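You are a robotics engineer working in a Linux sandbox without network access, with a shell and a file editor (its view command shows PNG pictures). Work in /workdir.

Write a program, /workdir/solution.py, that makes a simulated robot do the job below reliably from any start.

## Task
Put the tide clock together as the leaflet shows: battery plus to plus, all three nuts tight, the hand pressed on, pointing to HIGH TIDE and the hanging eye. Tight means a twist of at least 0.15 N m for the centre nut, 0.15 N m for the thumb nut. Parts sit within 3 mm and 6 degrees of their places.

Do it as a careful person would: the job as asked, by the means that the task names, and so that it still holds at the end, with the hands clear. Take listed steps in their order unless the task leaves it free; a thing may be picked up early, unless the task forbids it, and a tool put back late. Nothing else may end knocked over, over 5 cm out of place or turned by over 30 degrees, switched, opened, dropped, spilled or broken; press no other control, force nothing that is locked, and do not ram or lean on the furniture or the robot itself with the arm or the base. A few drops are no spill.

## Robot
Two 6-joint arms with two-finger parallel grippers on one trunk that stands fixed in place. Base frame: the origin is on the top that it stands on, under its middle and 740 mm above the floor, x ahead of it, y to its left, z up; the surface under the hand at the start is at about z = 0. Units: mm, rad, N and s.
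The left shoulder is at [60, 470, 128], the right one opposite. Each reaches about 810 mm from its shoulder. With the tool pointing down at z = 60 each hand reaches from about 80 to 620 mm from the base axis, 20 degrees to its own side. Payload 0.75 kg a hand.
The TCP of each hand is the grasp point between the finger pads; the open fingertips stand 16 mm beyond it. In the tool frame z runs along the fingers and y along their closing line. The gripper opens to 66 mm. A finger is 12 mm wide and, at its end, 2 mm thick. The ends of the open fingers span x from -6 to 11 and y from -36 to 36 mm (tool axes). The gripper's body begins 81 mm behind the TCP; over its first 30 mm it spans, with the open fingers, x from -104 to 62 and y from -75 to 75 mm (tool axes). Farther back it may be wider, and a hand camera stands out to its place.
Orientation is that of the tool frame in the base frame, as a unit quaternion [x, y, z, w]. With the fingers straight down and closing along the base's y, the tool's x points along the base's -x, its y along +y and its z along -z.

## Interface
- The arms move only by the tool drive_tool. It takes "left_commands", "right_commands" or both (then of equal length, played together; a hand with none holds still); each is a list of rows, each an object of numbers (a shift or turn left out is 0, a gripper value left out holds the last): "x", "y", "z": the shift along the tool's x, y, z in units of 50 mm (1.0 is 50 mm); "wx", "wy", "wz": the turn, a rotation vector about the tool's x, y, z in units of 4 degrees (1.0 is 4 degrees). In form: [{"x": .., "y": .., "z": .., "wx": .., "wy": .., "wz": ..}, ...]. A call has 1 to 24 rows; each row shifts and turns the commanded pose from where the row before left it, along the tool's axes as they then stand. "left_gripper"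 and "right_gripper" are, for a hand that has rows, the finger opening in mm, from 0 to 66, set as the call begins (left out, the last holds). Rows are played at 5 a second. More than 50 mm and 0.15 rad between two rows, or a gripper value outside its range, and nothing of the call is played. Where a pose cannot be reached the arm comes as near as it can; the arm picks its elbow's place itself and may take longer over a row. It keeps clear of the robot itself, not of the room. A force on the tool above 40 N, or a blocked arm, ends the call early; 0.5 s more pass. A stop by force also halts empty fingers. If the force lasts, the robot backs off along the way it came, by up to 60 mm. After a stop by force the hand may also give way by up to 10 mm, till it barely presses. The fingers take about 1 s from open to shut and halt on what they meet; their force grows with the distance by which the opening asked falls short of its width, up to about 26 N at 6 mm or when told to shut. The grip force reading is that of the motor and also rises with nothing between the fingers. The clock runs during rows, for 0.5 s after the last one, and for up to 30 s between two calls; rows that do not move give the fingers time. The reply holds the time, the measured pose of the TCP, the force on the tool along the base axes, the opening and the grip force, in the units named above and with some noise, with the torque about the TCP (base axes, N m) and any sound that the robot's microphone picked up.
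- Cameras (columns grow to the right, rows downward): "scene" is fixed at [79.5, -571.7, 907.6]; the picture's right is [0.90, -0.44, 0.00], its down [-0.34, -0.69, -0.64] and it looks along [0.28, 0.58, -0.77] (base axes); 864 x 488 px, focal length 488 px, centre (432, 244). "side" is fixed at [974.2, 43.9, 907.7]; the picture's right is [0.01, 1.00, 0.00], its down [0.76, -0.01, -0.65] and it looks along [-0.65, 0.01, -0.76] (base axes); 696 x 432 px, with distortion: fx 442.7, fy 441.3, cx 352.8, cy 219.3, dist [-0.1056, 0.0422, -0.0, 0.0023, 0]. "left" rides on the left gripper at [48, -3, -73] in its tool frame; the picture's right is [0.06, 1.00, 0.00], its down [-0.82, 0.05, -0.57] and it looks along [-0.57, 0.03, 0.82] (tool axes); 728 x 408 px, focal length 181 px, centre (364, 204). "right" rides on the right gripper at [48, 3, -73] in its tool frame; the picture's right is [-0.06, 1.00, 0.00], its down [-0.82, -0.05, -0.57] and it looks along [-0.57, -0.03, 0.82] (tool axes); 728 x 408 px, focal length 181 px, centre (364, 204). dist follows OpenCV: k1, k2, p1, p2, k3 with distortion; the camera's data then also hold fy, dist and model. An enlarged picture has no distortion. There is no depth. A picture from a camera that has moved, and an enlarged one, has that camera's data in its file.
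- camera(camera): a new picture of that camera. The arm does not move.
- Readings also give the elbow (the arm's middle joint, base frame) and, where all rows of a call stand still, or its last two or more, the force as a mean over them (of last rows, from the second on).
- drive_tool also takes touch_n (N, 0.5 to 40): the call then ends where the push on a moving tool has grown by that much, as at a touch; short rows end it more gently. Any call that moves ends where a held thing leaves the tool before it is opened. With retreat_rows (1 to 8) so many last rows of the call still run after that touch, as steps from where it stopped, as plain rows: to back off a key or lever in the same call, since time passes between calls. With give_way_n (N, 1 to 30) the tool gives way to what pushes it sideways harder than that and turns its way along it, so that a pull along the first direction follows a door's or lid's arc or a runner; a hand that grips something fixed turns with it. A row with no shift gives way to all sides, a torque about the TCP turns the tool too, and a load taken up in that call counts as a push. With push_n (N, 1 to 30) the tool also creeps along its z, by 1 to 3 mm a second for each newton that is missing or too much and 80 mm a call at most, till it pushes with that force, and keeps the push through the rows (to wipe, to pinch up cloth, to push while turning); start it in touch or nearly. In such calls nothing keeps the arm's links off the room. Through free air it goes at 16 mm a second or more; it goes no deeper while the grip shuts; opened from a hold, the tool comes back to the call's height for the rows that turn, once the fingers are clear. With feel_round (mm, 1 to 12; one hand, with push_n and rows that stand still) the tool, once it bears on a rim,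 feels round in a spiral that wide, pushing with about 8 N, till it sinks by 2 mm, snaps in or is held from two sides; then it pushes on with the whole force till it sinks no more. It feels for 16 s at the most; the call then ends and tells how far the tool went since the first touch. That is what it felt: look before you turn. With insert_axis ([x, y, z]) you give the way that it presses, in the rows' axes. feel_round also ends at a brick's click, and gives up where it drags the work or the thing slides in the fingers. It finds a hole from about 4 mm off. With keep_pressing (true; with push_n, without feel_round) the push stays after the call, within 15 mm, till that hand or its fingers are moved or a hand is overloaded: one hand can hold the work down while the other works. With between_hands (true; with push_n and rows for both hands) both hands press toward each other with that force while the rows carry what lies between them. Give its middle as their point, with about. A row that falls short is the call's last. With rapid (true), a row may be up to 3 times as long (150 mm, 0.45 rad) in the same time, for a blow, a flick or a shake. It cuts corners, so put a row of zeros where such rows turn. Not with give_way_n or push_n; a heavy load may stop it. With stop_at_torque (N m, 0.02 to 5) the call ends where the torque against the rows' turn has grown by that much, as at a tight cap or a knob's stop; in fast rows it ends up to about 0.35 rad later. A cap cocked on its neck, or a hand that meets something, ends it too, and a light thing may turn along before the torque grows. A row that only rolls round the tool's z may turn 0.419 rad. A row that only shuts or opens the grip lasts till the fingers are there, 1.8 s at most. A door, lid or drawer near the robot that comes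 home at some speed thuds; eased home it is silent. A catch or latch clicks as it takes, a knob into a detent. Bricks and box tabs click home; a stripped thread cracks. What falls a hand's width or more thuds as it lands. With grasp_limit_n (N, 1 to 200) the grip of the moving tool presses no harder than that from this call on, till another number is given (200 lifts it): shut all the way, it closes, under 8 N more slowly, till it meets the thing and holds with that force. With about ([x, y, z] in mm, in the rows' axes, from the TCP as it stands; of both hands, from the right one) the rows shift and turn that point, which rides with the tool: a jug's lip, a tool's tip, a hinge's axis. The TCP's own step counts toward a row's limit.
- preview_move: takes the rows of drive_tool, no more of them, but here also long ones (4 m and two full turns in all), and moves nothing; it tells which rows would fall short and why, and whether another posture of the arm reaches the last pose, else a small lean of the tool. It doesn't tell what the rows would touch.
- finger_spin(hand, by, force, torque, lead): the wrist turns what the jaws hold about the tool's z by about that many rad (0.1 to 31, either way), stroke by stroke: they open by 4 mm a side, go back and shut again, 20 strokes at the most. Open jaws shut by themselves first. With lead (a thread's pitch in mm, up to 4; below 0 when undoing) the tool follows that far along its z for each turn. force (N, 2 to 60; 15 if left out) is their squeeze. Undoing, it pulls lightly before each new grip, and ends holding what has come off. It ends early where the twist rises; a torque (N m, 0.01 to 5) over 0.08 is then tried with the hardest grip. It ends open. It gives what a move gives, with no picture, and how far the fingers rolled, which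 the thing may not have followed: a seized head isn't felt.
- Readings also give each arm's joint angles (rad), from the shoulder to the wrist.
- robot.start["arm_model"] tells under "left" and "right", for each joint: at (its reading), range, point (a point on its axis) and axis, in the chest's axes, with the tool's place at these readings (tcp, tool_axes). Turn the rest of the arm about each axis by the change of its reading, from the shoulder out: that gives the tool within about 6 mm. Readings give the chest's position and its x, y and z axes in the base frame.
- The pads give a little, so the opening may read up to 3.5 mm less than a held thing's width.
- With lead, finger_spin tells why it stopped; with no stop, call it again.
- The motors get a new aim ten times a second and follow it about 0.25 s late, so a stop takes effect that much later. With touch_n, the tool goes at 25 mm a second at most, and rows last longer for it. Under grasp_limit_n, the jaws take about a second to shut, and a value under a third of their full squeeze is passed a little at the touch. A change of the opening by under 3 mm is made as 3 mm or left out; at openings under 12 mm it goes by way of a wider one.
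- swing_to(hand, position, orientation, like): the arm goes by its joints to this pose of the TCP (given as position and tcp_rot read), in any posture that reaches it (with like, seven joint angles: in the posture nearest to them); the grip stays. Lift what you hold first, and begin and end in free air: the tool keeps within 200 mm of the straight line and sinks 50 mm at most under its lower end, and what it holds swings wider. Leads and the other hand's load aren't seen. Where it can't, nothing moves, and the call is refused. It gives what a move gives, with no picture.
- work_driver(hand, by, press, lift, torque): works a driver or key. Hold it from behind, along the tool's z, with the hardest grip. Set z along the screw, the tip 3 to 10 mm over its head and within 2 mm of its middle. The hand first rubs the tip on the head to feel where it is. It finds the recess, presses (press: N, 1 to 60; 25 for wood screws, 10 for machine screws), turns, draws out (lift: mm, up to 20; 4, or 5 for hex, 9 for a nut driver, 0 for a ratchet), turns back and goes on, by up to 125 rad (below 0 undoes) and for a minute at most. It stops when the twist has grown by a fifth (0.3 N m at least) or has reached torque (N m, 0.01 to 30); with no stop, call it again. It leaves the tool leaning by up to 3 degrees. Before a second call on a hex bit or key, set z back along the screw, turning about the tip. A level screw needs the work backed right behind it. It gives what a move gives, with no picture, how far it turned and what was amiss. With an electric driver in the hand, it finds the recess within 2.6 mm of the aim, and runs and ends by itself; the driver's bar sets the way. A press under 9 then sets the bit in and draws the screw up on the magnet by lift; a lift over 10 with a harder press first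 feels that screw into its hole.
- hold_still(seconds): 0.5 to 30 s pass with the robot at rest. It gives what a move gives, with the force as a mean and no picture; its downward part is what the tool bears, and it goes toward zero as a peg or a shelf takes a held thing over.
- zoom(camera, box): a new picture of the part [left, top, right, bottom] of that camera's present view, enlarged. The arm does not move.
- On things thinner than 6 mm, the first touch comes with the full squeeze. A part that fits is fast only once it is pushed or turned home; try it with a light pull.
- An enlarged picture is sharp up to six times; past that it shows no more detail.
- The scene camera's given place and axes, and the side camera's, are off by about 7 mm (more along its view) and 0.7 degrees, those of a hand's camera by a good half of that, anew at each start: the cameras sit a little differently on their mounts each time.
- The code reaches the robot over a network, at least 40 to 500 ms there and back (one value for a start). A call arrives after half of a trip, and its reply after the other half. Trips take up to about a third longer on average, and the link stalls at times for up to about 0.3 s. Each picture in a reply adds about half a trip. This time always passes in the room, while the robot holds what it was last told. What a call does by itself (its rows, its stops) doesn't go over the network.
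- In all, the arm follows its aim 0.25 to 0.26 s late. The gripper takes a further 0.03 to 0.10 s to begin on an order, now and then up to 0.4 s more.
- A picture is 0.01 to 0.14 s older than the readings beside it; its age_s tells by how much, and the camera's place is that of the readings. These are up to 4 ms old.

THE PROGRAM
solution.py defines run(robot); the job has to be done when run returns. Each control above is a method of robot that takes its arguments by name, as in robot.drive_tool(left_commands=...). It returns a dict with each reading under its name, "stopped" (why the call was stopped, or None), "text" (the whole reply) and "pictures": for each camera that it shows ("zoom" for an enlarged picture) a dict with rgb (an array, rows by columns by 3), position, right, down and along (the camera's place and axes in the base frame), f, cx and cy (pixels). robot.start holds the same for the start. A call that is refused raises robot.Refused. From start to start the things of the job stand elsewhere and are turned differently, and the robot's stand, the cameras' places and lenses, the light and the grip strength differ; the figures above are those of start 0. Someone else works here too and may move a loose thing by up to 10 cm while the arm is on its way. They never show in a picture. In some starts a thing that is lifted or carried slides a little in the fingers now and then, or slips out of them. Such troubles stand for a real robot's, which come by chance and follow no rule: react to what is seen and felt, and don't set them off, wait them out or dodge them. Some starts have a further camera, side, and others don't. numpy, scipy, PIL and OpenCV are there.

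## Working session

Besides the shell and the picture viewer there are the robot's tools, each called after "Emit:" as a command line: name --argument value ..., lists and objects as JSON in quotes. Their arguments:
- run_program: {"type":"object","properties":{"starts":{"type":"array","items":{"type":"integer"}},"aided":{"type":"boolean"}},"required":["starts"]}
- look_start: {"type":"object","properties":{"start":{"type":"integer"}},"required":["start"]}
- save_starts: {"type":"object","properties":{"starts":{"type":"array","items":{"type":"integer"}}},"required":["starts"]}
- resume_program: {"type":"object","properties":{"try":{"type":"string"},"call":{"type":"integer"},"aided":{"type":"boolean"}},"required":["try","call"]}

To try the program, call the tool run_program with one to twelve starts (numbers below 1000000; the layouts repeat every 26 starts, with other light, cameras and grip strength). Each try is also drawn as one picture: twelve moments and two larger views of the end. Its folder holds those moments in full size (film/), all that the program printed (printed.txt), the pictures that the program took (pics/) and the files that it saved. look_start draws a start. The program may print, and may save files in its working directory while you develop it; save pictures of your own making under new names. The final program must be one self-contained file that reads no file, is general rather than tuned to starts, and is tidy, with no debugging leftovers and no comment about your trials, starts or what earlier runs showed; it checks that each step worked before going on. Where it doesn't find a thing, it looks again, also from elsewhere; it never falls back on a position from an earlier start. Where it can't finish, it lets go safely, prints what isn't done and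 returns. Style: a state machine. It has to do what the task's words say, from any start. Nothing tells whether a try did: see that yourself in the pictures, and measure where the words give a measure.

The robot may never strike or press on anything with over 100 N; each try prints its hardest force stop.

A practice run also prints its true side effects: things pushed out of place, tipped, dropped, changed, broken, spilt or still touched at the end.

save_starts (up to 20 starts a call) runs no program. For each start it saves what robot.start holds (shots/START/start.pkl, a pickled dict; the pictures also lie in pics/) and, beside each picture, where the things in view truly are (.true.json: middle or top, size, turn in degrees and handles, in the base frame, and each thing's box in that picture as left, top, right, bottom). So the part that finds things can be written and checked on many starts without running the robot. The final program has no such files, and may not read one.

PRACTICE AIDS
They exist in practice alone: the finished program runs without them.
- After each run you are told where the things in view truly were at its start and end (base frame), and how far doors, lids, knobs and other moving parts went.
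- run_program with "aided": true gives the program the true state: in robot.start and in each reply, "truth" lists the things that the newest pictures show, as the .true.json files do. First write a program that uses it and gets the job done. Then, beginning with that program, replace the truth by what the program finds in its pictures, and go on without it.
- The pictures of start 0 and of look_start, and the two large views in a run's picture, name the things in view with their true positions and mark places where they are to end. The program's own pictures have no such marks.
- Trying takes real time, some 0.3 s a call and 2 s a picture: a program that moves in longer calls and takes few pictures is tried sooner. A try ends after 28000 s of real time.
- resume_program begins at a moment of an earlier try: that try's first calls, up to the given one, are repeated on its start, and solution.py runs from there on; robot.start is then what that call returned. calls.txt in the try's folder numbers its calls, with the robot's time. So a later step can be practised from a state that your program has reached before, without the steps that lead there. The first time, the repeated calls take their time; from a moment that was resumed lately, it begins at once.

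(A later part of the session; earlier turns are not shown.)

```bash
cd /workdir; cat src/e_arm.py
```

```text
# -------------------------------------------------------------------- arms

CAMERA_MOUNT = {"left": pose(turn([-0.48981, -0.46165, 1.4598]), [47.6, -2.85, -73]),
                "right": pose(turn([-0.46949, -0.49722, 1.57475]), [47.6, 2.85, -73])}
CAMERA_F, CAMERA_SIZE = 181.0, np.array([728, 408])
ERROR_SIZES = np.r_[10, 3, 2, 0.005, 0.012, 0.012,       # the arm's foot
                    0.008, 0.04, 0.04, 0.04,             # zeros of the elbow and wrist joints
                    5, 5, 5, 0.006, 0.006, 0.006]        # the camera on its mount
ROW_NAMES, ROW_UNITS = ("x", "y", "z", "wx", "wy", "wz"), np.repeat([50, 4 * DEG], 3)
OPEN, HOVER, RUN_UP = 66, 50, 22
FINGERTIPS = np.array([(3.4, -10, 16), (3.4, 10, 16)])
WIND_UP = np.array([0.015, -0.07, -0.035, 0.035, 0.06, 0.025])      # takes every joint past its slack
LIFT = np.array([0, -0.036, -0.016, 0, 0.009, 0])                   # how the joints lag on the way up
CREEP = np.array([0, 0, 0, 0, 0.003, 0])                            # and in a slow descent


def above(T, height):
    """A tool pose raised within the plane of its fingers."""
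    return shift(*height * unit(Z - T[2, 1] * T[:3, 1])) @ T


class Trouble(Exception):
    """A step did not work out; the state machine decides how to go on."""


class Arm:
    """One arm with its camera. Poses are true ones: the readings, corrected by calibration."""

    def __init__(self, robot, side, obstacles):
        self.robot, self.side, self.obstacles = robot, side, obstacles
        self.other, self.held, self.adrift, self.parked = None, None, True, False
        self.set_errors(np.zeros(len(ERROR_SIZES)))
        self.note(robot.start)
        self.aim, self.trail, self.tare, self.heard_snap = self.q, np.zeros(6), 0.0, False
        self.home = pointing_down(SHOULDER[side] + (260, 0, 110))

    # ---- where it is

    def set_errors(self, errors):
        foot = shift(*SHOULDER[self.side])
        self.errors = errors
        self.base = nudge(foot, errors[:6]) @ inv(foot)
        self.zeros = np.r_[0, 0, errors[6:10]]
        self.mount = nudge(np.eye(4), errors[10:]) @ CAMERA_MOUNT[self.side]

    def tool_at(self, q):
        return self.base @ forward(self.side, q + self.zeros)

    @property
    def tool(self):
        return self.tool_at(self.q)

    def joints_for(self, T):
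        q = inverse(self.side, inv(self.base) @ T)
        return q - self.zeros if q is not None and within_limits(q - self.zeros) else None

    def note(self, reply):
        """Take the readings; the tool's pose sharpens the coarser joint angles."""
        def read(name):
            return np.array(reply[f"{self.side}_{name}"], float)

        q = np.delete(read("joint angles"), 2) * JOINT_SIGNS[self.side]
        T = forward(self.side, q)
        weights = np.repeat([0.04, 2.5], 3)
        miss = np.r_[read("position") - T[:3, 3],
                     rotvec(Rotation.from_quat(read("tcp_rot")).as_matrix() @ T[:3, :3].T)]
        J = jacobian(self.side, q, T[:3, 3]) * weights[:, None]
        self.q = q + np.linalg.solve(J.T @ J + np.eye(6), J.T @ (miss * weights))
        self.opening, self.force, self.torque = float(read("grip_width")), read("wrist_force"), read("moment")

    def call(self, control, **arguments):
        try:
            reply = getattr(self.robot, control)(**arguments)
        except self.robot.Refused as refusal:
            raise Trouble(f"{control} was refused: {refusal}")
        self.heard_snap |= "snap" in str(reply.get("heard"))
        if f"{self.side}_position" in reply:
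            for arm in (self, self.other):
                arm.note(reply)
                if reply["stopped"]:
                    arm.aim, arm.adrift = arm.q, True
        return reply

    # ---- keeping clear

    def clearance(self, T, opening, ignore=(), load=None):
        """The least room in mm around the gripper, the forearm and the load."""
        q = self.joints_for(T)
        if q is None:
            return -np.inf
        points, room = gripper_points(round(opening))
        elbow, wrist = (F[:3, 3] for F in link_frames(self.side, q)[1:3])
        points = np.r_[apply(T, points), np.linspace(elbow, wrist, 9)]
        room = np.r_[room, np.full(9, 45)]
        if load is not None:
            points, room = np.r_[points, apply(T, load)], np.r_[room, np.zeros(len(load))]
        least = (points[:, 2] - room).min()
        for thing in self.obstacles:
            if thing.T is not None and thing not in ignore:
                near = norm(points - thing.T[:3, 3], axis=1) < thing.extent + room + 40
                if near.any():
                    gaps = thing.shape.distance(apply(inv(thing.T), points[near]))
                    least = min(least, (gaps - room[near]).min())
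        return least

    def steps(self, a, b, mm, angle):
        """Joint positions from a to b, so close that no step exceeds mm or angle."""
        count = 1
        while True:
            path = np.linspace(a, b, count + 1)
            poses = [forward(self.side, q) for q in path]
            moves = np.array([between(A, B) for A, B in zip(poses, poses[1:])])
            excess = max(norm(moves[:, :3], axis=1).max() / mm, norm(moves[:, 3:], axis=1).max() / angle,
                         np.abs(b - a).max() / count / (2 * angle))
            if excess <= 1:
                return list(path[1:])
            count = max(count + 1, int(count * excess))

    def raised(self, T, height):
        """Joint angles for a pose higher up, drawn in toward the shoulder if need be."""
        inward = unit((SHOULDER[self.side] - T[:3, 3]) * [1, 1, 0])
        tries = (self.joints_for(shift(*pull * inward) @ above(T, height)) for pull in range(0, 130, 3))
        return next((q for q in tries if q is not None), None)

    def route(self, T):
        """Waypoints to T that keep clear of everything: straight, over the top, or round."""
        load = apply(self.held.in_hand, self.held.shape.points[::6]) if self.held else None

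        def room(q):
            return self.clearance(self.tool_at(q), self.opening, load=load)

        goal = self.joints_for(T)
        if goal is None:
            return None
        here = np.clip(self.q, JOINT_LOW + 1e-3, JOINT_HIGH - 1e-3)
        needed = min(22, room(here) - 2, room(goal) - 2)
        ends = [[], *([self.raised(P, max(z - P[2, 3], 0)) for P in (self.tool, T)] for z in (140, 220))]
        routes = ends + [[a, via, b] for a, b in ends[1:]
                         for via in (np.r_[a[:5], b[5]], np.r_[b[:5], a[5]], self.joints_for(self.home))
                         if a is not None and b is not None]
        for vias in routes:
            stops = [here, *(q for q in vias if q is not None), goal]
            if all(room(q) > needed for a, b in zip(stops, stops[1:]) for q in self.steps(a, b, 25, 0.25)):
                return stops[1:]
        return None

    # ---- moving

    def drive(self, aims, opening=None):
        """Command these joint positions, one per row. Returns why it stopped, if it did."""
        poses = [forward(self.side, q) for q in (self.aim, *aims)]
        rows = [dict(zip(ROW_NAMES, (between(A, B) / ROW_UNITS).tolist())) for A, B in zip(poses, poses[1:])]
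        options = {} if opening is None else {f"{self.side}_gripper": float(opening)}
        for first in range(0, len(rows), 24):
            reply = self.call("drive_tool", **{f"{self.side}_commands": rows[first:first + 24]}, **options)
            stopped = reply["stopped"] or ("out of reach" if "out of reach" in reply["text"] else None)
            if stopped:
                self.aim, self.adrift = self.q, True
                return stopped
        self.aim = aims[-1]

    def move(self, aims):
        if stopped := self.drive(aims):
            raise Trouble(f"the {self.side} arm was stopped: {stopped}")

    def swing(self, q):
        """A move by the joints, after which the commanded pose is known for sure."""
        T = forward(self.side, q)
        reply = self.call("swing_to", hand=self.side, position=T[:3, 3].tolist(),
                          orientation=Rotation.from_matrix(T[:3, :3]).as_quat().tolist(),
                          like=np.insert(q * JOINT_SIGNS[self.side], 2, 0).tolist())
        if reply["stopped"]:
            raise Trouble(f"the {self.side} arm was stopped: {reply['stopped']}")
        self.aim, self.adrift = q, False

    def travel(self, T, rest=2):
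        """Go through free air to T and rest there for so many rows; the other arm makes room."""
        if T is not self.home:
            self.other.park()
        route, self.parked = self.route(T), False
        if route is None:
            raise Trouble(f"the {self.side} arm has no free way to {T[:3, 3].round()}")
        path = [q + LIFT for a, b in zip([self.q, *route], route) for q in self.steps(a, b, 42, 0.13)]
        if self.adrift:
            self.swing(path[0])
        self.move(self.steps(self.aim, path[0], 42, 0.13) + path[1:] + path[-1:] * rest)

    def hover(self, T, height):
        top = self.raised(T, height)
        self.travel(T if top is None else self.tool_at(top), rest=4)

    def park(self):
        if not self.parked or self.tool[2, 3] < self.home[2, 3] - 60:
            self.travel(self.home, rest=0)
            self.parked = True

    def reach(self, T):
        q = self.joints_for(T)
        if q is None:
            raise Trouble(f"the {self.side} arm can't reach {T[:3, 3].round()}")
        return q

    def with_wrist_at(self, T, angle, centre):
        """Pose T turned about its z through one of its points till the wrist stands at an angle."""
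        q = inverse(self.side, inv(self.base) @ T)
        if q is None:
            raise Trouble(f"the {self.side} arm can't reach {T[:3, 3].round()}")
        return T @ shift(*centre) @ spin(Z, angle + self.zeros[5] - q[5]) @ shift(*-centre)

    def rise(self, height, rest=2):
        """Draw straight back, the way the fingers came."""
        start, path = self.tool, [self.aim]
        for stage in np.linspace(0, height, int(height / 14) + 2):
            if (q := self.raised(start, stage)) is not None:
                path += self.steps(path[-1], q + self.trail + LIFT, 42, 0.13)
        self.move(path[1:] + path[-1:] * rest)
        if self.tool[2, 3] < start[2, 3] + height - 25:
            raise Trouble(f"the {self.side} hand doesn't come free")

    def column(self, T, heights):
        """Commands that bring the tool down through these heights over T.

        Far out the shoulder would have to turn back on the way, and would stick:
        there it stays as it is, and the other joints make up for it.
        """
        goal, aims = self.reach(T), []
        for height in heights:
            q = self.raised(T, height)
            backward = np.sign(height) * max(np.sign(height) * (q[1] - goal[1]), 0)
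            J = jacobian(self.side, q, forward(self.side, q)[:3, 3]) * np.repeat([1, 200], 3)[:, None]
            others = np.linalg.lstsq(np.delete(J, 1, axis=1), J[:, 1] * backward, rcond=None)[0]
            aims.append(q + np.insert(others, 1, -backward) + self.trail)
        return aims

    def descend(self, T):
        """Come down onto T so that every joint arrives from the same side each time."""
        path = self.column(T, (RUN_UP, RUN_UP / 2, 0, 0, 0))
        wound = path[0] + WIND_UP
        stops = [self.aim, self.q + LIFT, path[0] + LIFT, wound]
        run_in = [q for a, b, mm in zip(stops, stops[1:], (42, 20, 42)) for q in self.steps(a, b, mm, 0.13)]
        self.move([*run_in, *np.linspace(wound, path[0], 4)[:-1], *path])

    def miss(self, T, points=FINGERTIPS):
        """How far points of the tool are from where pose T has them: sideways, and up or down."""
        gaps = apply(self.tool, points) - apply(T, points)
        return np.array([norm(gaps[:, :2], axis=1).max(), abs(gaps[:, 2].mean())])

    @property
    def push(self):
        return self.force[2] - self.tare

    def lower(self, T, tolerance, points=FINGERTIPS):
        """Bring the tool to T. The joints stick, so a miss is mended by coming down anew."""
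        self.heard_snap = False
        if self.miss(T).max() > 25:
            self.trail = np.zeros(6)
            self.descend(above(T, 20))
            self.trail, self.tare = self.aim - self.q, self.force[2]
        for i in range(10):
            self.descend(T)
            if self.push > 12:
                raise Trouble(f"the {self.side} hand met something")
            if np.all(self.miss(T, points) < np.multiply(tolerance, 1 + max(i - 2, 0) / 6)):
                break
            self.trail = self.trail + np.clip(self.reach(T) - self.q, -0.03, 0.03) / min(1.3 + i / 2, 2.5)

    def sink(self, T):
        """Go on straight down to T and a little beyond, in stages, till the tool is held up."""
        start = self.tool[2, 3] - T[2, 3]
        heights = np.linspace(start, -6, int(max(start, 0) / 6) + 3)
        aims = self.column(above(T, start), heights - start)
        for height, q in zip(heights[1:], aims[1:] + (self.aim - aims[0] + CREEP)):
            stopped = self.drive([q] * 3)
            if stopped or self.push > 5 or self.tool[2, 3] - T[2, 3] > height + 6:
                break

    def bear(self, force):
        """Lean on what the tool stands on with so many N, or till it snaps in."""
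        for _ in range(8):
            missing = min((10 if self.heard_snap else force) - self.push, 8)
            rates = jacobian(self.side, self.q, apply(forward(self.side, self.q), 12 * Z))[2] / 1000
            aim = self.aim - missing * rates / JOINT_STIFFNESS
            if missing < 2 or self.drive([(self.aim + aim) / 2] + [aim] * 3):
                break

    def withdraw(self):
        """Ease off, open the fingers a little, draw them back, and open them wide."""
        if self.tool[2, 3] < 120:
            self.drive(self.steps(self.aim, self.q + self.trail, 10, 0.1))
            self.grip(min(self.opening + 11, OPEN))
            self.rise(HOVER + 10)
        if self.opening < OPEN - 3:
            self.grip(OPEN)

    def let_go(self):
        self.held.T, self.held = self.tool @ self.held.in_hand, None
        self.withdraw()

    def set_down(self):
        """Lower the load, if there is one, onto whatever is under it."""
        if self.held:
            self.sink(above(self.tool, -self.held.lowest(self.tool @ self.held.in_hand)))
            self.let_go()

    def roll(self, angle, opening=None, step=0.4):
        """Set the fingers, then turn the wrist alone; above 0 is clockwise, seen from above."""
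        aims = np.linspace(self.aim, self.aim + angle * np.eye(6)[5], int(abs(angle) / step) + 2)
        return self.drive(list(aims), opening)

    def twist(self, angle, axle):
        """Turn the tool slowly clockwise about the z of a frame that rides on it."""
        A = self.tool_at(self.aim) @ axle
        turns = np.linspace(0, -angle, int(abs(angle) / 0.13) + 2)[1:]
        aims = [self.reach(A @ spin(Z, a) @ inv(axle)) for a in turns]
        self.move(aims + aims[-1:] * 3)

    def grip(self, opening, rows=1):
        self.drive([self.aim] * rows, opening)

    # ---- looking

    def picture(self, box):
        low = np.clip(np.round(box[:2]), 0, CAMERA_SIZE - 40)
        high = np.clip(np.round(box[2:]), low + 40, CAMERA_SIZE)
        reply = self.call("zoom", camera=self.side, box=[int(edge) for edge in (*low, *high)])
        view = View(reply["pictures"]["zoom"])
        q = inverse(self.side, view.T @ inv(CAMERA_MOUNT[self.side]))
        view.q = self.q if q is None else q
        view.arm, view.fingers = self, finger_shape(self.opening)
        return self.place(view)

    def place(self, view):
        """Give a picture its camera's pose, by the present calibration."""
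        view.tool = self.tool_at(view.q)
        view.T = view.tool @ self.mount
        view.screens = [(view.fingers, view.tool, 1.0 if self.errors.any() else 8.0)]
        return view

    def look(self, points, margin):
        """An enlarged picture of these points and so many mm around them."""
        c = apply(inv(self.tool @ self.mount), np.atleast_2d(points))
        depth = np.maximum(c[:, 2:], 30)
        low = (CAMERA_F * (c[:, :2] - margin) / depth).min(0)
        high = (CAMERA_F * (c[:, :2] + margin) / depth).max(0)
        middle, half = (low + high + CAMERA_SIZE) / 2, np.maximum((high - low) / 2, CAMERA_SIZE / 12)
        return self.picture(np.r_[middle - half, middle + half])

    def vantage(self, point, distance, yaw, lean=0.0, aside=0.0):
        """The tool pose from which the camera sees a point clear of the fingers."""
        T = pointing_down(0 * Z, yaw, lean)
        return shift(*(point - apply(T, self.mount[:3, 3] + distance * unit(np.array([-0.22, aside, 1]))))) @ T
```

```bash
cd /workdir; cat src/g_bench.py; cat dev/harness.py dev/hooks.py
```

```text
# --------------------------------------------------------------- the bench

SURVEY_SPOTS = {"right": [(x, -220, 0) for x in (510, 320, 130)],
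                "left": [(x, 420, 0) for x in (130, 320, 510)] + [(x, 120, 0) for x in (510, 320, 130)]}


class Bench:
    """The arms, the things on the table, and the ways of finding out where they are."""

    def __init__(self, robot):
        self.stand = Thing("stand", stand_shape(), 2000, np.eye(4))
        self.leaflet, self.back = make_leaflet(), make_back()
        self.boards, self.parts = [make_board(), make_board()], make_parts()
        self.dial, self.centre_nut = self.parts[2:4]
        self.things = [self.stand, self.leaflet, self.back, *self.boards, *self.parts]
        self.arms = left, right = [Arm(robot, side, self.things) for side in ("left", "right")]
        left.other, right.other = right, left
        self.views = []

    def lookalikes(self, part):
        """The other loose nuts: from afar one may be taken for another."""
        nuts = [nut for nut in self.parts if nut.is_nut and not nut.mounted]
        return [nut for nut in nuts if part in nuts and nut is not part and nut.T is not None]

    def nearest_seat(self, part, T):
        return min(part.seats, key=lambda seat: norm(between(self.back.T @ seat, T)[3:]))

    def offset(self, part, T):
        """How pose T differs from the part's seat: mm aside, mm above, tilt and turn."""
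        seat = self.back.T @ self.nearest_seat(part, T)
        height = (apply(T, part.guides) - apply(seat, part.guides))[:, 2].max()
        return norm((T - seat)[:2, 3]), height, tilt_of(T @ inv(seat)), yaw_of(T @ inv(seat))

    def set_mounted(self, part, mounted):
        """A mounted part counts as a piece of the back."""
        if mounted:
            part.seat, part.T = self.nearest_seat(part, part.T), None
        else:
            part.T = self.back.T @ part.seat
        part.mounted = mounted
        self.back.shape.carry([(p.shape, p.seat) for p in self.parts if p.mounted])

    def arm_for(self, point):
        return min(self.arms, key=lambda arm: norm(point - SHOULDER[arm.side]))

    def screen(self, views, target):
        """Mark in the views what the other known things cover."""
        open_to_view = (target, *self.boards, *self.lookalikes(target))
        covers = [(t.shape, t.T, 1.5) for t in self.things if t.T is not None and t not in open_to_view]
        for view in views:
            view.screens = view.screens[:1] + covers
            held = view.arm.held
            if held and held is not target:
                view.screens.append((held.shape, view.tool @ held.in_hand, 1.5))
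        return views

    def peer(self, target, spot, radius, distance, aside=0.0):
        """Take a camera to where it has a clear view of the spot, and look."""
        arms = sorted(self.arms, key=lambda arm: norm(spot - SHOULDER[arm.side]))
        for lean, farther, arm, turned in product((0, 0.25, 0.5), (1, 1.35, 1.8), arms,
                                                  (0, 0.6, -0.6, 1.2, -1.2, 2, -2)):
            way = spot - SHOULDER[arm.side]
            T = arm.vantage(spot, distance * farther, np.arctan2(way[1], way[0]) + turned, lean, aside)
            eye = apply(T, arm.mount[:3, 3])
            if (arm.clearance(T, OPEN) > 25 and not self.stand.shape.hides(spot[None], eye, -10)[0]
                    and arm.route(T)):
                arm.travel(T, rest=4)
                return self.screen([arm.look(spot, radius)], target)[0]
        raise Trouble(f"no camera can get a view of {spot.round()}")

    def survey(self):
        """Picture the whole table from high up."""
        self.views = []
        for arm in self.arms[::-1]:
            high = shift(z=90) @ arm.home
            arm.travel(high, rest=0)
            for spot in SURVEY_SPOTS[arm.side]:
                for lean, yaw in product((0, 0.2, 0.4, 0.6), (0, np.pi, 0.5, -0.5, 1, -1)):
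                    T = arm.vantage(np.array(spot), 400, yaw, lean)
                    if arm.clearance(T, OPEN) > 25 and arm.joints_for(T)[4] < 2:
                        arm.travel(T, rest=3)
                        self.views.append(arm.picture(np.array([182, 0, 546, 204])))
                        break
            arm.travel(high, rest=0)

    def find(self, thing, least=0.3):
        """Place a thing by the survey alone."""
        thing.T = next((T for mark, T in candidates(self.screen(self.views, thing), thing, 6 + 6 * thing.is_nut)
                        if mark > least and not self.claims(thing, T)), None)

    def claims(self, part, T):
        """The lookalikes that are thought to lie at this pose."""
        return [nut for nut in self.lookalikes(part) if norm((nut.spot - apply(T, part.face))[:2]) < 18]

    def find_fixture(self, thing, least):
        self.find(thing, least)
        if thing.T is None:
            raise Trouble(f"the {thing.name} isn't to be seen")
        thing.T = upright(thing.T[:3, 3] * [1, 1, 0], yaw_of(thing.T))

    def chart(self):
        """Place all things that aren't mounted yet by the survey, the big ones first."""
        loose = sorted((part for part in self.parts if not part.mounted), key=lambda part: -part.extent)
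        for part in loose:
            part.T = None
        for view in self.views:
            view.arm.place(view)
        self.find_fixture(self.leaflet, 0.5)
        for board, (_, T) in zip(self.boards, candidates(self.views, self.boards[0], 10)):
            board.T = upright(T[:3, 3] * [1, 1, 0], yaw_of(T))
        for part in loose:
            self.find(part)

    def calibrate(self, arm, freedom):
        """Look at the fingers, then at the back from all sides, and fit the arm's errors."""
        rng = np.random.default_rng(0)
        back, fingers, sightings = self.back, None, []
        for _, T in zip(range(16), calibration_poses(arm, back.spot)):
            if len(sightings) == 9:
                break
            if not arm.route(T):
                continue
            arm.travel(T, rest=4)
            fingers = fingers or sight_fingers(arm, rng)
            view = arm.look(back.spot, 100 if sightings else 130)
            sighting = sight_back(view, back, rng)
            if fingers and sighting:
                sightings.append(sighting)
                back.T, misfits = fit_errors(arm, fingers, sightings, back.T, freedom)
        if len(sightings) < 5:
            raise Trouble(f"the {arm.side} arm could not be calibrated")

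    def inspect(self, part, guess):
        """Look closely, from two sides, where a part is thought to be. Its pose, if it is there."""
        spot = apply(guess, part.face)
        aside = 0.28 + 0.008 * max(arm.held.extent if arm.held else 0 for arm in self.arms)
        views = [self.peer(part, spot, part.extent + 14, 150 + part.extent, way * aside) for way in (-1, 1)]
        mark, T = close_fit(views, part, guess)
        each = min(fit([view], part.shape, T, spread(0.5, 1), 1).share for view in views)
        if min(mark, each + 0.05) < 0.4 + 0.12 * ramp(norm(apply(T, part.face) - spot), 2, 4):
            return None
        rivals = [nut for nut in self.parts if part.is_nut and nut.is_nut and not nut.mounted and nut.name != part.name]
        if rivals and mark < CLEAR + 0.1 and close_fit(views, rivals[0], T)[0] > mark:
            return None
        return part.at_rest(T)

    def leads(self, part):
        """Where to look for a part: where it was, on its seat, around there, all over the table."""
        if part.T is not None:
            yield part.T
            if part.seat is not None and norm((part.T - self.back.T)[:2, 3]) < 130:
                yield self.back.T @ part.seat
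            for aside in (-0.1, 0.1):
                view = self.peer(part, part.spot, 120 + part.extent, 330, aside)
                yield from (T for mark, T in candidates([view], part, 4, anyhow=True)[:3] if mark > 0.2)
        yield from (nut.T for nut in self.lookalikes(part))
        self.survey()
        self.chart()
        yield from (T for _, T in candidates(self.screen(self.views, part), part, 10, anyhow=True)[:4])

    def locate(self, part):
        for guess in self.leads(part):
            T = self.inspect(part, guess)
            if T is not None:
                for nut in self.claims(part, T):
                    nut.T = part.T
                part.T = T
                return
        raise Trouble(f"the {part.name} isn't to be seen")

    def glance(self, arm, thing, prior, strays):
        """Fit a thing anew from where the arm now stands. Tells whether it is still there."""
        views = self.screen([arm.look(thing.spot, thing.extent + 4)], thing)
        guesses = [thing.T] + [shift(x, y) @ thing.T for x in strays for y in strays]
        found = max((fit(views, thing.shape, T, prior, 3.5, thing.T) for T in guesses), key=lambda f: f.count)
        if found.share > 0.5:
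            thing.T = thing.at_rest(found.T)
        return found.share > 0.5

    def back_stands(self, arm):
        """Whether the back is still where it was. If so, this arm's view of it is the one to go by."""
        back = self.back
        views = self.screen([arm.look(back.spot, back.extent)], back)
        still = fit(views, back.shape, back.T, spread((1, 1, 0.05), 0.003), 2)
        moved = fit(views, back.shape, back.T, spread((10, 10, 0.3), (0.01, 0.01, 8)), 10)
        apart = np.any(np.abs(between(back.T, moved.T)) > np.repeat([2, 3 * DEG], 3))
        if still.share < 0.45 or apart and moved.count > 1.1 * still.count + 10:
            return False
        back.T = nudge(back.T, between(back.T, still.T) * [1, 1, 1, 0, 0, 0] * ramp(still.count, 0, 250))
        return True

    def watch_load(self, arm):
        """See how the held part sits between the fingers."""
        part = arm.held
        view = arm.look(apply(arm.tool @ part.in_hand, part.shape.points), 8)
        expected, pads = view.tool @ part.in_hand, inv(part.in_hand) @ shift(2, 0, 12)
        found = Fit(expected)
        for mm, degrees, count in ((1, 2, 8), (3, 8, 16), (4, 12, 16), (1.5, 3, 8), (0.7, 1.5, 8)):
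            fits = [fit([view], part.shape, T @ inv(pads), spread(4, 8), 3, expected)
                    for T in jittered(found.T @ pads, mm, degrees, count)]
            found = max(found, *fits, key=lambda f: f.count * f.share)
        if found.share < 0.5 or arm.opening < 1:
            raise Trouble(f"the {part.name} isn't to be seen in the fingers")
        part.in_hand = inv(view.tool) @ found.T

    def free_spots(self, radius):
        """Level places where the survey saw nothing and nothing is known to be."""
        tops = [TopView(view, 4, 2, TABLE_LOW, TABLE_HIGH) for view in self.screen(self.views, None)]
        points = tops[0].points
        nearest = np.argmin([norm(points - view.T[:3, 3], axis=2) + 1e4 * ~top.shown
                             for view, top in zip(self.views, tops)], axis=0)
        plain = np.choose(nearest, [top.shown & (np.max(top.edges(), axis=0) < 0.6) for top in tops])
        room = 2 * cv2.distanceTransform(np.pad(plain, 1).astype(np.uint8), cv2.DIST_L2, 5)[1:-1, 1:-1]
        spots = points[::8, ::8][room[::8, ::8] > radius] * [1, 1, 0]
        for board in self.boards:
            if board.T is not None:
                spots[board.shape.distance(apply(inv(board.T), spots)) < 0, 2] = BOARD_TOP
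        return spots


# ======================= dev harness =======================
import pickle as _pk,os as _os,time as _time,json as _json,sys as _sys,traceback as _tb,io as _io
np.set_printoptions(precision=2,suppress=True,linewidth=220);cv2.setNumThreads(1)
Shape.traced=[];Shape.__getstate__=lambda s:{**s.__dict__,"traced":[]}
_out=None;_H={}
def log(*a): print(f"[{_H['r'].n} {_H['r'].t:.0f}]",*a,file=_out)
D6=np.array([1,1,1,1/DEG,1/DEG,1/DEG])
def P(T): return None if T is None else np.r_[T[:3,3],yaw_of(T)/DEG,tilt_of(T)/DEG]
class _R:
    def __init__(s,r): s.r=r;s.start=r.start;s.Refused=r.Refused;s.n=0;s.t=0;s.truth=[];s.last=r.start
    def __getattr__(s,n):
        def f(**k):
            s.n+=1;r=getattr(s.r,n)(**k);s.t=r.get('t',s.t)
            if r.get('truth'): s.truth=r['truth']
            if 'left_position' in r: s.last=r
            ex={a:b for a,b in r.items() if not a.startswith(('left_','right_','chest')) and a not in('t','text','pictures','truth') and b and 'joints allow' not in a and 'stops so' not in a and not a.startswith('stopped in')}
            if ex and n!='zoom': log('   <',n,str(ex).replace('; the commanded pose is now the measured one','').replace('tool went since the first touch','went'))
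            return r
        return f
def truth(name): return [[round(x) for x in (*t['centre'],t.get('yaw'))] for t in _H['r'].truth if name in t['name'] and 'board' not in t['name']]
def _overlay(view,items):
    im=view.rgb[...,::-1].copy()
    for k,(shape,T) in enumerate(items):
        Q,_=shape.seen_from(apply(inv(T),view.T[:3,3]));Q=apply(T,Q)
        for u in view.project(Q[view.shows(Q)]): cv2.circle(im,(int(u[0]*16),int(u[1]*16)),9,[(0,255,0),(255,0,255)][k%2],-1,cv2.LINE_AA,4)
    return im
def snap(tag,views,items):
    _os.makedirs('o',exist_ok=True)
    for v in views: cv2.imwrite(f"o/{v.n:04d}_{tag.replace(' ','')}.jpg",_overlay(v,items),[1,92])
class _Pk(_pk.Pickler):
    def persistent_id(s,o):
        if isinstance(o,_R): return ('robot',)
        if isinstance(o,type) and globals().get(o.__name__) is o and o.__module__==Job.__module__: return ('class',o.__name__)
        if isinstance(o,State): return ('state',o.name)
        if isinstance(o,View): return ('view',{k:v for k,v in o.__dict__.items() if k not in('rgb','smooth')})
class _Up(_pk.Unpickler):
    def persistent_load(s,i):
        if i[0]=='robot': return _H.get('r')
        if i[0]=='class': return globals()[i[1]]
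        if i[0]=='state': return State.__members__.get(i[1],State.CHECK)
        v=View.__new__(View);v.__dict__=i[1];v.rgb=cv2.imread(v.file)[...,::-1].copy();v.smooth=cv2.GaussianBlur(v.rgb.astype(np.float32),(0,0),.8);return v
def dump(o,path):
    _os.makedirs(_os.path.dirname(path),exist_ok=True)
    with open(path,'wb') as f: _Pk(f).dump(o)
def undump(path): return _Up(open(path,'rb')).load()
def hook(owner,name,after=None,before=None):
    old=getattr(owner,name) if owner else globals()[name]
    def new(*a,**k):
        if before: before(*a,**k)
        r=old(*a,**k)
        if after: after(r,*a,**k)
        return r
    setattr(owner,name,new) if owner else globals().__setitem__(name,new)
def _pic(v,arm,box):
    v.n=_H['r'].n;_os.makedirs('v',exist_ok=True);v.file=_os.path.abspath(f'v/{v.n:04d}.png');cv2.imwrite(v.file,v.rgb[...,::-1]);_H['views']=_H.get('views',[])[-1:]+[v]
def refresh(job):
    b=job.bench
    for old,new in zip([b.back,b.leaflet,*b.boards,*b.parts],[make_back(),make_leaflet(),make_board(),make_board(),*make_parts()]):
        keep={k:old.__dict__[k] for k in('T','in_hand','mounted','seat','fast','failed_grasps') if k in old.__dict__};old.__class__=new.__class__;old.__dict__={**old.__dict__,**new.__dict__,**keep}
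    for p in b.parts:
        if p.seat is not None: p.seat=pose(p.seat,p.seats[0][:3,3])
    b.back.shape.carry([(p.shape,p.seat) for p in b.parts if p.mounted])
    fresh=Job(_H['r'])
    for a,f in((job,fresh),(b,fresh.bench),*zip(b.arms,fresh.bench.arms)):
        for k,v in f.__dict__.items(): a.__dict__.setdefault(k,v)
RESUME=None;STOP=lambda job:False;EXPERIMENT=None
def run(robot):
    global _out
    _out=open('out.txt','w',1);r=_H['r']=_R(robot);hook(Arm,'picture',_pic);hooks()
    if RESUME:
        job=undump(RESUME);r.n=int(_os.path.basename(RESUME).split('_')[0]);refresh(job)
        for a in job.bench.arms: q=a.q;a.note(robot.start);log('resume dq',(a.q-q)*1e3)
    else: job=Job(r)
    _H['job']=job
    try:
        if EXPERIMENT: EXPERIMENT(job)
        while job.state is not State.END:
            name=job.part.name.replace(' ','') if job.part else ''
            log('=====',job.state.name,name,f'cpu {_time.process_time():.0f}');dump(job,f'ck/{r.n}_{job.state.name}_{name}.pkl')
            if STOP(job): break
            job.step()
    except Exception:
        log(_tb.format_exc());print(_tb.format_exc()[-600:])
    print('calls',r.n,'t',round(r.t),job.state.name,job.part and job.part.name)
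def hooks():
    J=lambda:_H['job']
    hook(None,'fit_errors',lambda r,arm,f,S,*a: len(S)>=9 and not dump((arm.side,f,S,r[0],arm.errors),f'd/calib_{arm.side}.pkl') and log('calib',arm.side,P(r[0]),r[1],arm.errors/ERROR_SIZES))
    hook(None,'candidates',lambda r,v,p,*a,**k: log('cand',p.name,[(round(float(m),2),apply(T,p.face).round().tolist()) for m,T in r[:3]]))
    def rel(b,p,T): s=b.nearest_seat(p,T);return between(b.back.T@pose(p=s[:3,3]),T@pose(s.T))*D6
    def insp(T,b,p,g):
        V=_H['views'];log('inspect',p.name,P(T),'marks',np.array(_H['marks'][-2:]),truth(p.name),*(('off',rel(b,p,T),truth('back')) if T is not None and len(p.seats) and b.offset(p,T)[0]<15 else ()));snap('insp'+p.name,V,[(p.shape,g if T is None else T)]);dump((V,p.name,g,T),f"d/{V[0].n}_insp.pkl")
    hook(None,'close_fit',lambda r,*a:_H.__setitem__('marks',_H.get('marks',[])[-5:]+[r[0]]))
    hook(Bench,'inspect',insp,lambda *a:_H.__setitem__('marks',[]))
    def gl(ok,b,arm,t,*a):
        V=_H['views'][-1:];f=fit(V,t.shape,t.T,spread(.1,.1),.5);log('glance',t.name,ok,round(f.share,2),f.count,*((apply(inv(b.back.T),t.T[:3,3]),truth(t.name),truth('dial'),truth('back')) if J().state.name=='SCREW' and t.is_nut else (between(_H['gT'],t.T)*D6,)));snap('gl'+t.name,V,[(t.shape,t.T)]);dump((V,t.name,_H['gT'],t.T),f"d/{V[0].n}_gl.pkl")
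    hook(Bench,'glance',gl,lambda b,arm,t,*a:_H.__setitem__('gT',t.T))
    def bs(ok,b,arm):
        V=_H['views'][-1:];t=b.back;f=fit(V,t.shape,t.T,spread((1,1,.05),.003),2);log('stands',ok,round(f.share,2),f.count,between(_H['gT'],t.T)[:3],truth('back'));snap('stands',V,[(t.shape,t.T)]);dump((V,t.name,_H['gT'],t.T),f"d/{V[0].n}_bs.pkl")
    hook(Bench,'back_stands',bs,lambda b,arm:_H.__setitem__('gT',b.back.T))
    def guard(nm):
        old=getattr(Job,nm)
        def new(j):
            try: return old(j)
            except Exception as e:
                if not isinstance(e,Trouble): log('BUG',_tb.format_exc())
                raise
        setattr(Job,nm,new)
    for s in State:
        if s is not State.END: guard(s.name.lower())
    def wl(ok,b,arm):
        V=_H['views'][-1:];p=arm.held;f=fit(V,p.shape,V[0].tool@p.in_hand,spread(.1,.1),.5);log('load',p.name,round(f.share,2),'change',between(_H['ih'],p.in_hand)*D6,'vs plan',between(np.eye(4),p.in_hand@J().plan.grasp.T)*D6,'w',arm.opening);snap('load'+p.name,V,[(p.shape,V[0].tool@p.in_hand)]);dump((V,p.name,_H['ih'],p.in_hand),f"d/{V[0].n}_load.pkl")
    hook(Bench,'watch_load',wl,lambda b,arm:_H.__setitem__('ih',arm.held.in_hand))
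    hook(Arm,'descend',lambda r,a,T,*x,**k: log('descend',a.side,between(T@shift(z=16),a.tool@shift(z=16))*D6,'F',a.force))
    hook(Job,'plan_pick',lambda r,j: log('plan',j.part.name,'relay' if j.plan.seat is None else 'direct',round(float(j.plan.cost),2),j.plan.arm.side,'lean',round(j.plan.grasp.lean/DEG),j.plan.opening,P(j.plan.place)))
    def off(a):
        p=a.held;b=J().bench;return ('off',rel(b,p,a.tool@p.in_hand)) if p and J().plan.seat is not None else ('tip',apply(inv(b.back.T)@a.tool,(0,0,16)))
    _H['off']=off
    for nm in('bear','roll','twist'): hook(Arm,nm,lambda r,a,*x,nm=nm,**k: log(nm,*[round(float(v),2) for v in x if np.isscalar(v)],*off(a),'F',a.force,'Mz',a.torque[2],'lag',round((a.aim-a.q)[5]*1e3),'w',a.opening,r or ''))
    hook(Arm,'sink',None,lambda a,T:log('  stage0',*off(a),a.force))
    hook(Arm,'grip',lambda r,a,o,*x,**k: log('grip',round(o),a.opening))
    hook(Arm,'drive',lambda r,a,*x,**k: _sys._getframe(2).f_code.co_name in('sink','bear') and log('  stage',_sys._getframe(2).f_code.co_name,*off(a),a.force))
    class T2(Trouble):
        def __init__(s,m): super().__init__(m[:90]);log('TROUBLE',m[:150])
    globals()['Trouble']=T2
```

```bash
cd /workdir; sed -n 1,250p src/h_job.py
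```

```text
# ---------------------------------------------------------------- planning

RIGHTING_LEANS = [(-33, 68), (-33, 47), (47, -33), (-20, 47), (0, 0), (20, 20), (-20, -20)]
PAD_MIDDLE = 3.4


class Plan:
    """Who takes a part and how, where it is to be put, and on which seat of the back, if on any."""

    def __init__(self, cost, arm=None, grasp=None, opening=None, place=None):
        self.cost, self.arm, self.grasp, self.opening, self.place = cost, arm, grasp, opening, place
        self.seat = None


def strain(arm, T, opening, part, headroom=HOVER):
    """How awkward a tool pose is: infinite where it is out of reach or collides."""
    q, top = arm.joints_for(T), arm.joints_for(above(T, headroom + 3))
    if q is None or top is None:
        return np.inf
    room = min(arm.clearance(above(T, height), opening, [part]) for height in (0, 25))
    if room < 0.3:
        return np.inf
    return (3 * ramp(q[2], 1.0, 0.4) + 2 * ramp(q[4], 0.5, 0.1) + abs(q[3]) + 0.1 * abs(q[5])
            + ramp(abs(q[5]), 2.4, 3) + 1.5 * ramp(room, 2.5, 0))


def best_plan(arms, grasps, part, T, places):
    """The easiest way to bring a part from pose T, or from the hand, to one of the places."""
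    best, known = Plan(np.inf), {}

    def strain_at(arm, tool, opening):
        key = (arm.side, *tool.round(2).ravel())
        if key not in known:
            known[key] = strain(arm, tool, opening, part, HOVER + part.entry)
        return known[key]

    for grasp, arm, gap in product(sorted(grasps, key=lambda grasp: grasp.cost), arms, (16, 9)):
        cost, opening = grasp.cost + (gap < 16), min(grasp.width + gap, OPEN)
        if cost < best.cost and T is not None:
            cost += strain(arm, T @ grasp.T, opening, part)
            cost += sum(2 * ramp(norm(between(failed, T @ grasp.T) / np.repeat([25, 0.4], 3)), 1, 0)
                        for failed in part.failed_grasps)
        if cost < best.cost:
            costs = [cost + strain_at(arm, place @ grasp.T, grasp.width + 8) for place in places]
            if min(costs) < best.cost:
                best = Plan(min(costs), arm, grasp, opening, places[np.argmin(costs)])
    return best


def mounting_plan(bench, part, T):
    """Nuts are turned by the wrist, so they have to be held square, and by the nearer arm."""
    places = [bench.back.T @ seat for seat in part.seats]
    arms = [bench.arm_for(places[0][:3, 3])] if part.is_nut else bench.arms
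    plan = best_plan(arms, [grasp for grasp in part.grasps if not (part.is_nut and grasp.lean)], part, T, places)
    plan.seat = inv(bench.back.T) @ plan.place if plan.arm else None
    return plan


def handy_spots(bench, part, start, count):
    """Free spots within easy reach of the arms that have to handle the part."""
    spots = bench.free_spots(part.extent + 14)
    ends = (start, apply(bench.back.T @ part.seats[0], part.face))
    shoulders = [SHOULDER[bench.arm_for(end).side] for end in ends]
    stretch = np.max([np.abs(norm((spots - shoulder)[:, :2], axis=1) - 350) for shoulder in shoulders], axis=0)
    rank = np.maximum(stretch, 90) + 0.05 * norm(spots - start, axis=1) + 60 * ramp(norm(spots, axis=1), 190, 90)
    for _ in range(min(count, len(spots))):
        spot = spots[rank.argmin()]
        rank[norm(spots - spot, axis=1) < 30] += 1000
        yield spot


def relay_plan(bench, arms, grasps, part):
    """A way to lay the part on a free spot from which it is easily mounted."""
    best = Plan(np.inf)
    for spot in handy_spots(bench, part, arms[0].tool[:3, 3] if part.T is None else part.spot, 8):
        places = [part.lying(spot, yaw) for yaw in angles(8)]
        costs = np.array([mounting_plan(bench, part, T).cost for T in places[:1 if part.is_nut else 8]])
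        if costs.min() < best.cost:
            easy = [T for T, cost in zip(places, np.resize(costs, 8)) if cost < costs.min() + 0.5]
            plan = best_plan(arms, grasps, part, part.T, easy)
            plan.cost += costs.min()
            best = min(best, plan, key=lambda plan: plan.cost)
    return best


def righting_plan(bench, part):
    """A fallen part is taken with the hand leaning one way, and put down with it leaning the other.

    Where there is no room for that, it is first brought into the open as it lies.
    """
    T = part.T @ spin(Z, np.arctan2(part.T[2, 1], part.T[2, 0]) * part.is_nut)
    spots, best = list(handy_spots(bench, part, part.spot, 3)), Plan(np.inf)
    axes = [axis for axis in ring(1, 0, count=8 if part.is_nut else 4) @ T[:3, :3].T if abs(axis[2]) < 0.3]
    for (before, after), axis in product(np.radians(RIGHTING_LEANS), axes):
        tool = pointing_down(apply(T, part.core), np.arctan2(axis[0], -axis[1]), before) @ shift(-PAD_MIDDLE, 0, -14)
        tool = above(tool, max(1.5 - apply(tool, gripper_points(OPEN)[0][:16])[:, 2].min(), 0))
        grasp = Grasp(inv(part.T) @ tool, part.grasps[0].width)
        turned = pose(pointing_down(0 * Z, 0, after) @ inv(grasp.T))
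        grasp.cost = 10 * tilt_of(turned)
        if grasp.cost < best.cost and tilt_of(turned) < tilt_of(T) + 0.1:
            places = [part.lying(spot, yaw, turned) for spot in spots for yaw in angles(8)]
            best = min(best, best_plan(bench.arms, [grasp], part, part.T, places), key=lambda plan: plan.cost)
    return best


# ------------------------------------------------------- the state machine

NUT_OPENING, PUSH = 38, 31
EIGHTH, WRIST_END = np.pi / 4, 2.96
STROKE, NUT_AXLE = 7 * EIGHTH, shift(PAD_MIDDLE) @ DOWN
TIGHT, FIRM = 0.24, 0.19            # N m over a free nut's drag: the aim, and enough if the jaws yield
TWIST_RATE = 0.8                    # N m per rad, once a nut is on its seat
DIAL_LEAD = 0.8 * DEG               # tightening drags the dial back by about this much
NUDGES = [0 * Z, 0 * Z, *ring(0.9, 0, count=4)[[0, 2, 1, 3]]]


class State(Enum):
    SURVEY = auto()
    CALIBRATE = auto()
    LOCATE_BACK = auto()
    CHOOSE = auto()
    LOCATE = auto()
    CHECK = auto()
    PLAN_PICK = auto()
    PICK = auto()
    LAY_DOWN = auto()
    CARRY = auto()
    ALIGN = auto()
    INSERT = auto()
    PRESS = auto()
    TURN_DIAL = auto()
    SCREW = auto()
    TIGHTEN = auto()
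    LOOSEN = auto()
    RECOVER = auto()
    FINISH = auto()
    END = auto()


PATIENCE = {State.SURVEY: 3, State.PICK: 16, State.RECOVER: 14, State.PRESS: 5, State.TIGHTEN: 8}


class Job:
    """Each state is a method that does one step, checks it, and names the next state."""

    def __init__(self, robot):
        self.bench, self.state, self.visits = Bench(robot), State.SURVEY, Counter()
        self.part = self.plan = self.arm = self.origin = None
        self.misses, self.wound, self.drags, self.heights = 0, -STROKE / 2, [0.0], []
        self.dial_in_doubt = False

    def step(self):
        self.visits[self.state, self.part] += 1
        if self.visits[self.state, self.part] > PATIENCE.get(self.state, 45):
            self.state = State.FINISH
        try:
            self.state = getattr(self, self.state.name.lower())()
        except Exception as trouble:
            print(f"{self.state.name}: {trouble}")
            self.state = State.RECOVER

    # ---- finding out what is to be done

    def survey(self):
        bench = self.bench
        bench.survey()
        bench.find_fixture(bench.leaflet, 0.5)
        bench.find_fixture(bench.back, 0.25)
        return State.CALIBRATE

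    def calibrate(self):
        bench = self.bench
        bench.leaflet.T = bench.leaflet.T @ shift(-40)
        for arm, freedom in zip(bench.arms, (30, 0.001)):
            bench.calibrate(arm, freedom)
        bench.chart()
        return State.CHOOSE

    def locate_back(self):
        self.bench.locate(self.bench.back)
        return State.CARRY if self.arm and self.arm.held else State.CHOOSE

    def choose(self):
        self.part = next((part for part in self.bench.parts if not part.mounted), None)
        return State.LOCATE if self.part else State.FINISH

    def locate(self):
        self.bench.locate(self.part)
        return State.CHECK

    def check(self):
        """Judge by where the part is what it needs next."""
        bench, part = self.bench, self.part
        aside, height, tilt, yaw = bench.offset(part, part.T)
        seated = aside < 3.5 and abs(height) < 2.2 and tilt < (9 if part.is_nut else 5) * DEG
        if part.is_nut and aside < 6 and abs(height) < part.thread + 2.5 and not (part.fast and seated):
            return State.SCREW
        if part.crown and aside < 2.5 and -2 < height < 8 and abs(yaw) < 4 * DEG and (height > 1.5 or not part.fast):
            return State.PRESS
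        if part is bench.dial and seated and bench.centre_nut.fast and abs(yaw) > 4 * DEG:
            return State.LOOSEN
        if part is bench.dial and seated and not bench.centre_nut.fast and abs(yaw - DIAL_LEAD) > 2.2 * DEG:
            return State.TURN_DIAL
        if seated and (part.is_nut or abs(yaw) < 5.5 * DEG):
            bench.set_mounted(part, True)
            return State.CHOOSE
        if part.seat is None:
            return State.PLAN_PICK
        part.seat = None        # it ought to be in place: a second look, before it is taken again
        return State.LOCATE_BACK

    def plan_pick(self):
        bench, part = self.bench, self.part
        if part.fallen(part.T):
            self.plan = righting_plan(bench, part)
        else:
            direct = mounting_plan(bench, part, part.T)
            relay = relay_plan(bench, bench.arms, part.grasps, part) if direct.cost > 3 else Plan(np.inf)
            self.plan = direct if direct.cost < relay.cost + 2 else relay
        if self.plan.arm is None:
            raise Trouble(f"neither hand can get at the {part.name}")
        self.arm = self.plan.arm
        return State.PICK

    # ---- moving a part

    def pick(self):
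        bench, part, arm, plan = self.bench, self.part, self.arm, self.plan
        arm.hover(part.T @ plan.grasp.T, HOVER)
        if not bench.glance(arm, part, spread(1.5, 0.5), (-3, 3)):
            return State.LOCATE
        part.failed_grasps.append(part.T @ plan.grasp.T)
        arm.grip(plan.opening)
        arm.lower(part.T @ plan.grasp.T, (1.2, 1.2))
        arm.grip(0, rows=3)
        if abs(arm.opening - plan.grasp.width + 1) > 2.2:
            raise Trouble(f"the fingers missed the {part.name}")
        self.origin, self.misses = part.T, 0
        part.in_hand, part.T, part.fast, arm.held = inv(arm.tool) @ part.T, None, False, part
        arm.rise(HOVER + 10, rest=3)
        part.failed_grasps.pop()
        if plan.seat is None:
            return State.LAY_DOWN
        bench.watch_load(arm)
        return State.CARRY

    def lay_down(self):
        goal = self.plan.place @ self.plan.grasp.T
```

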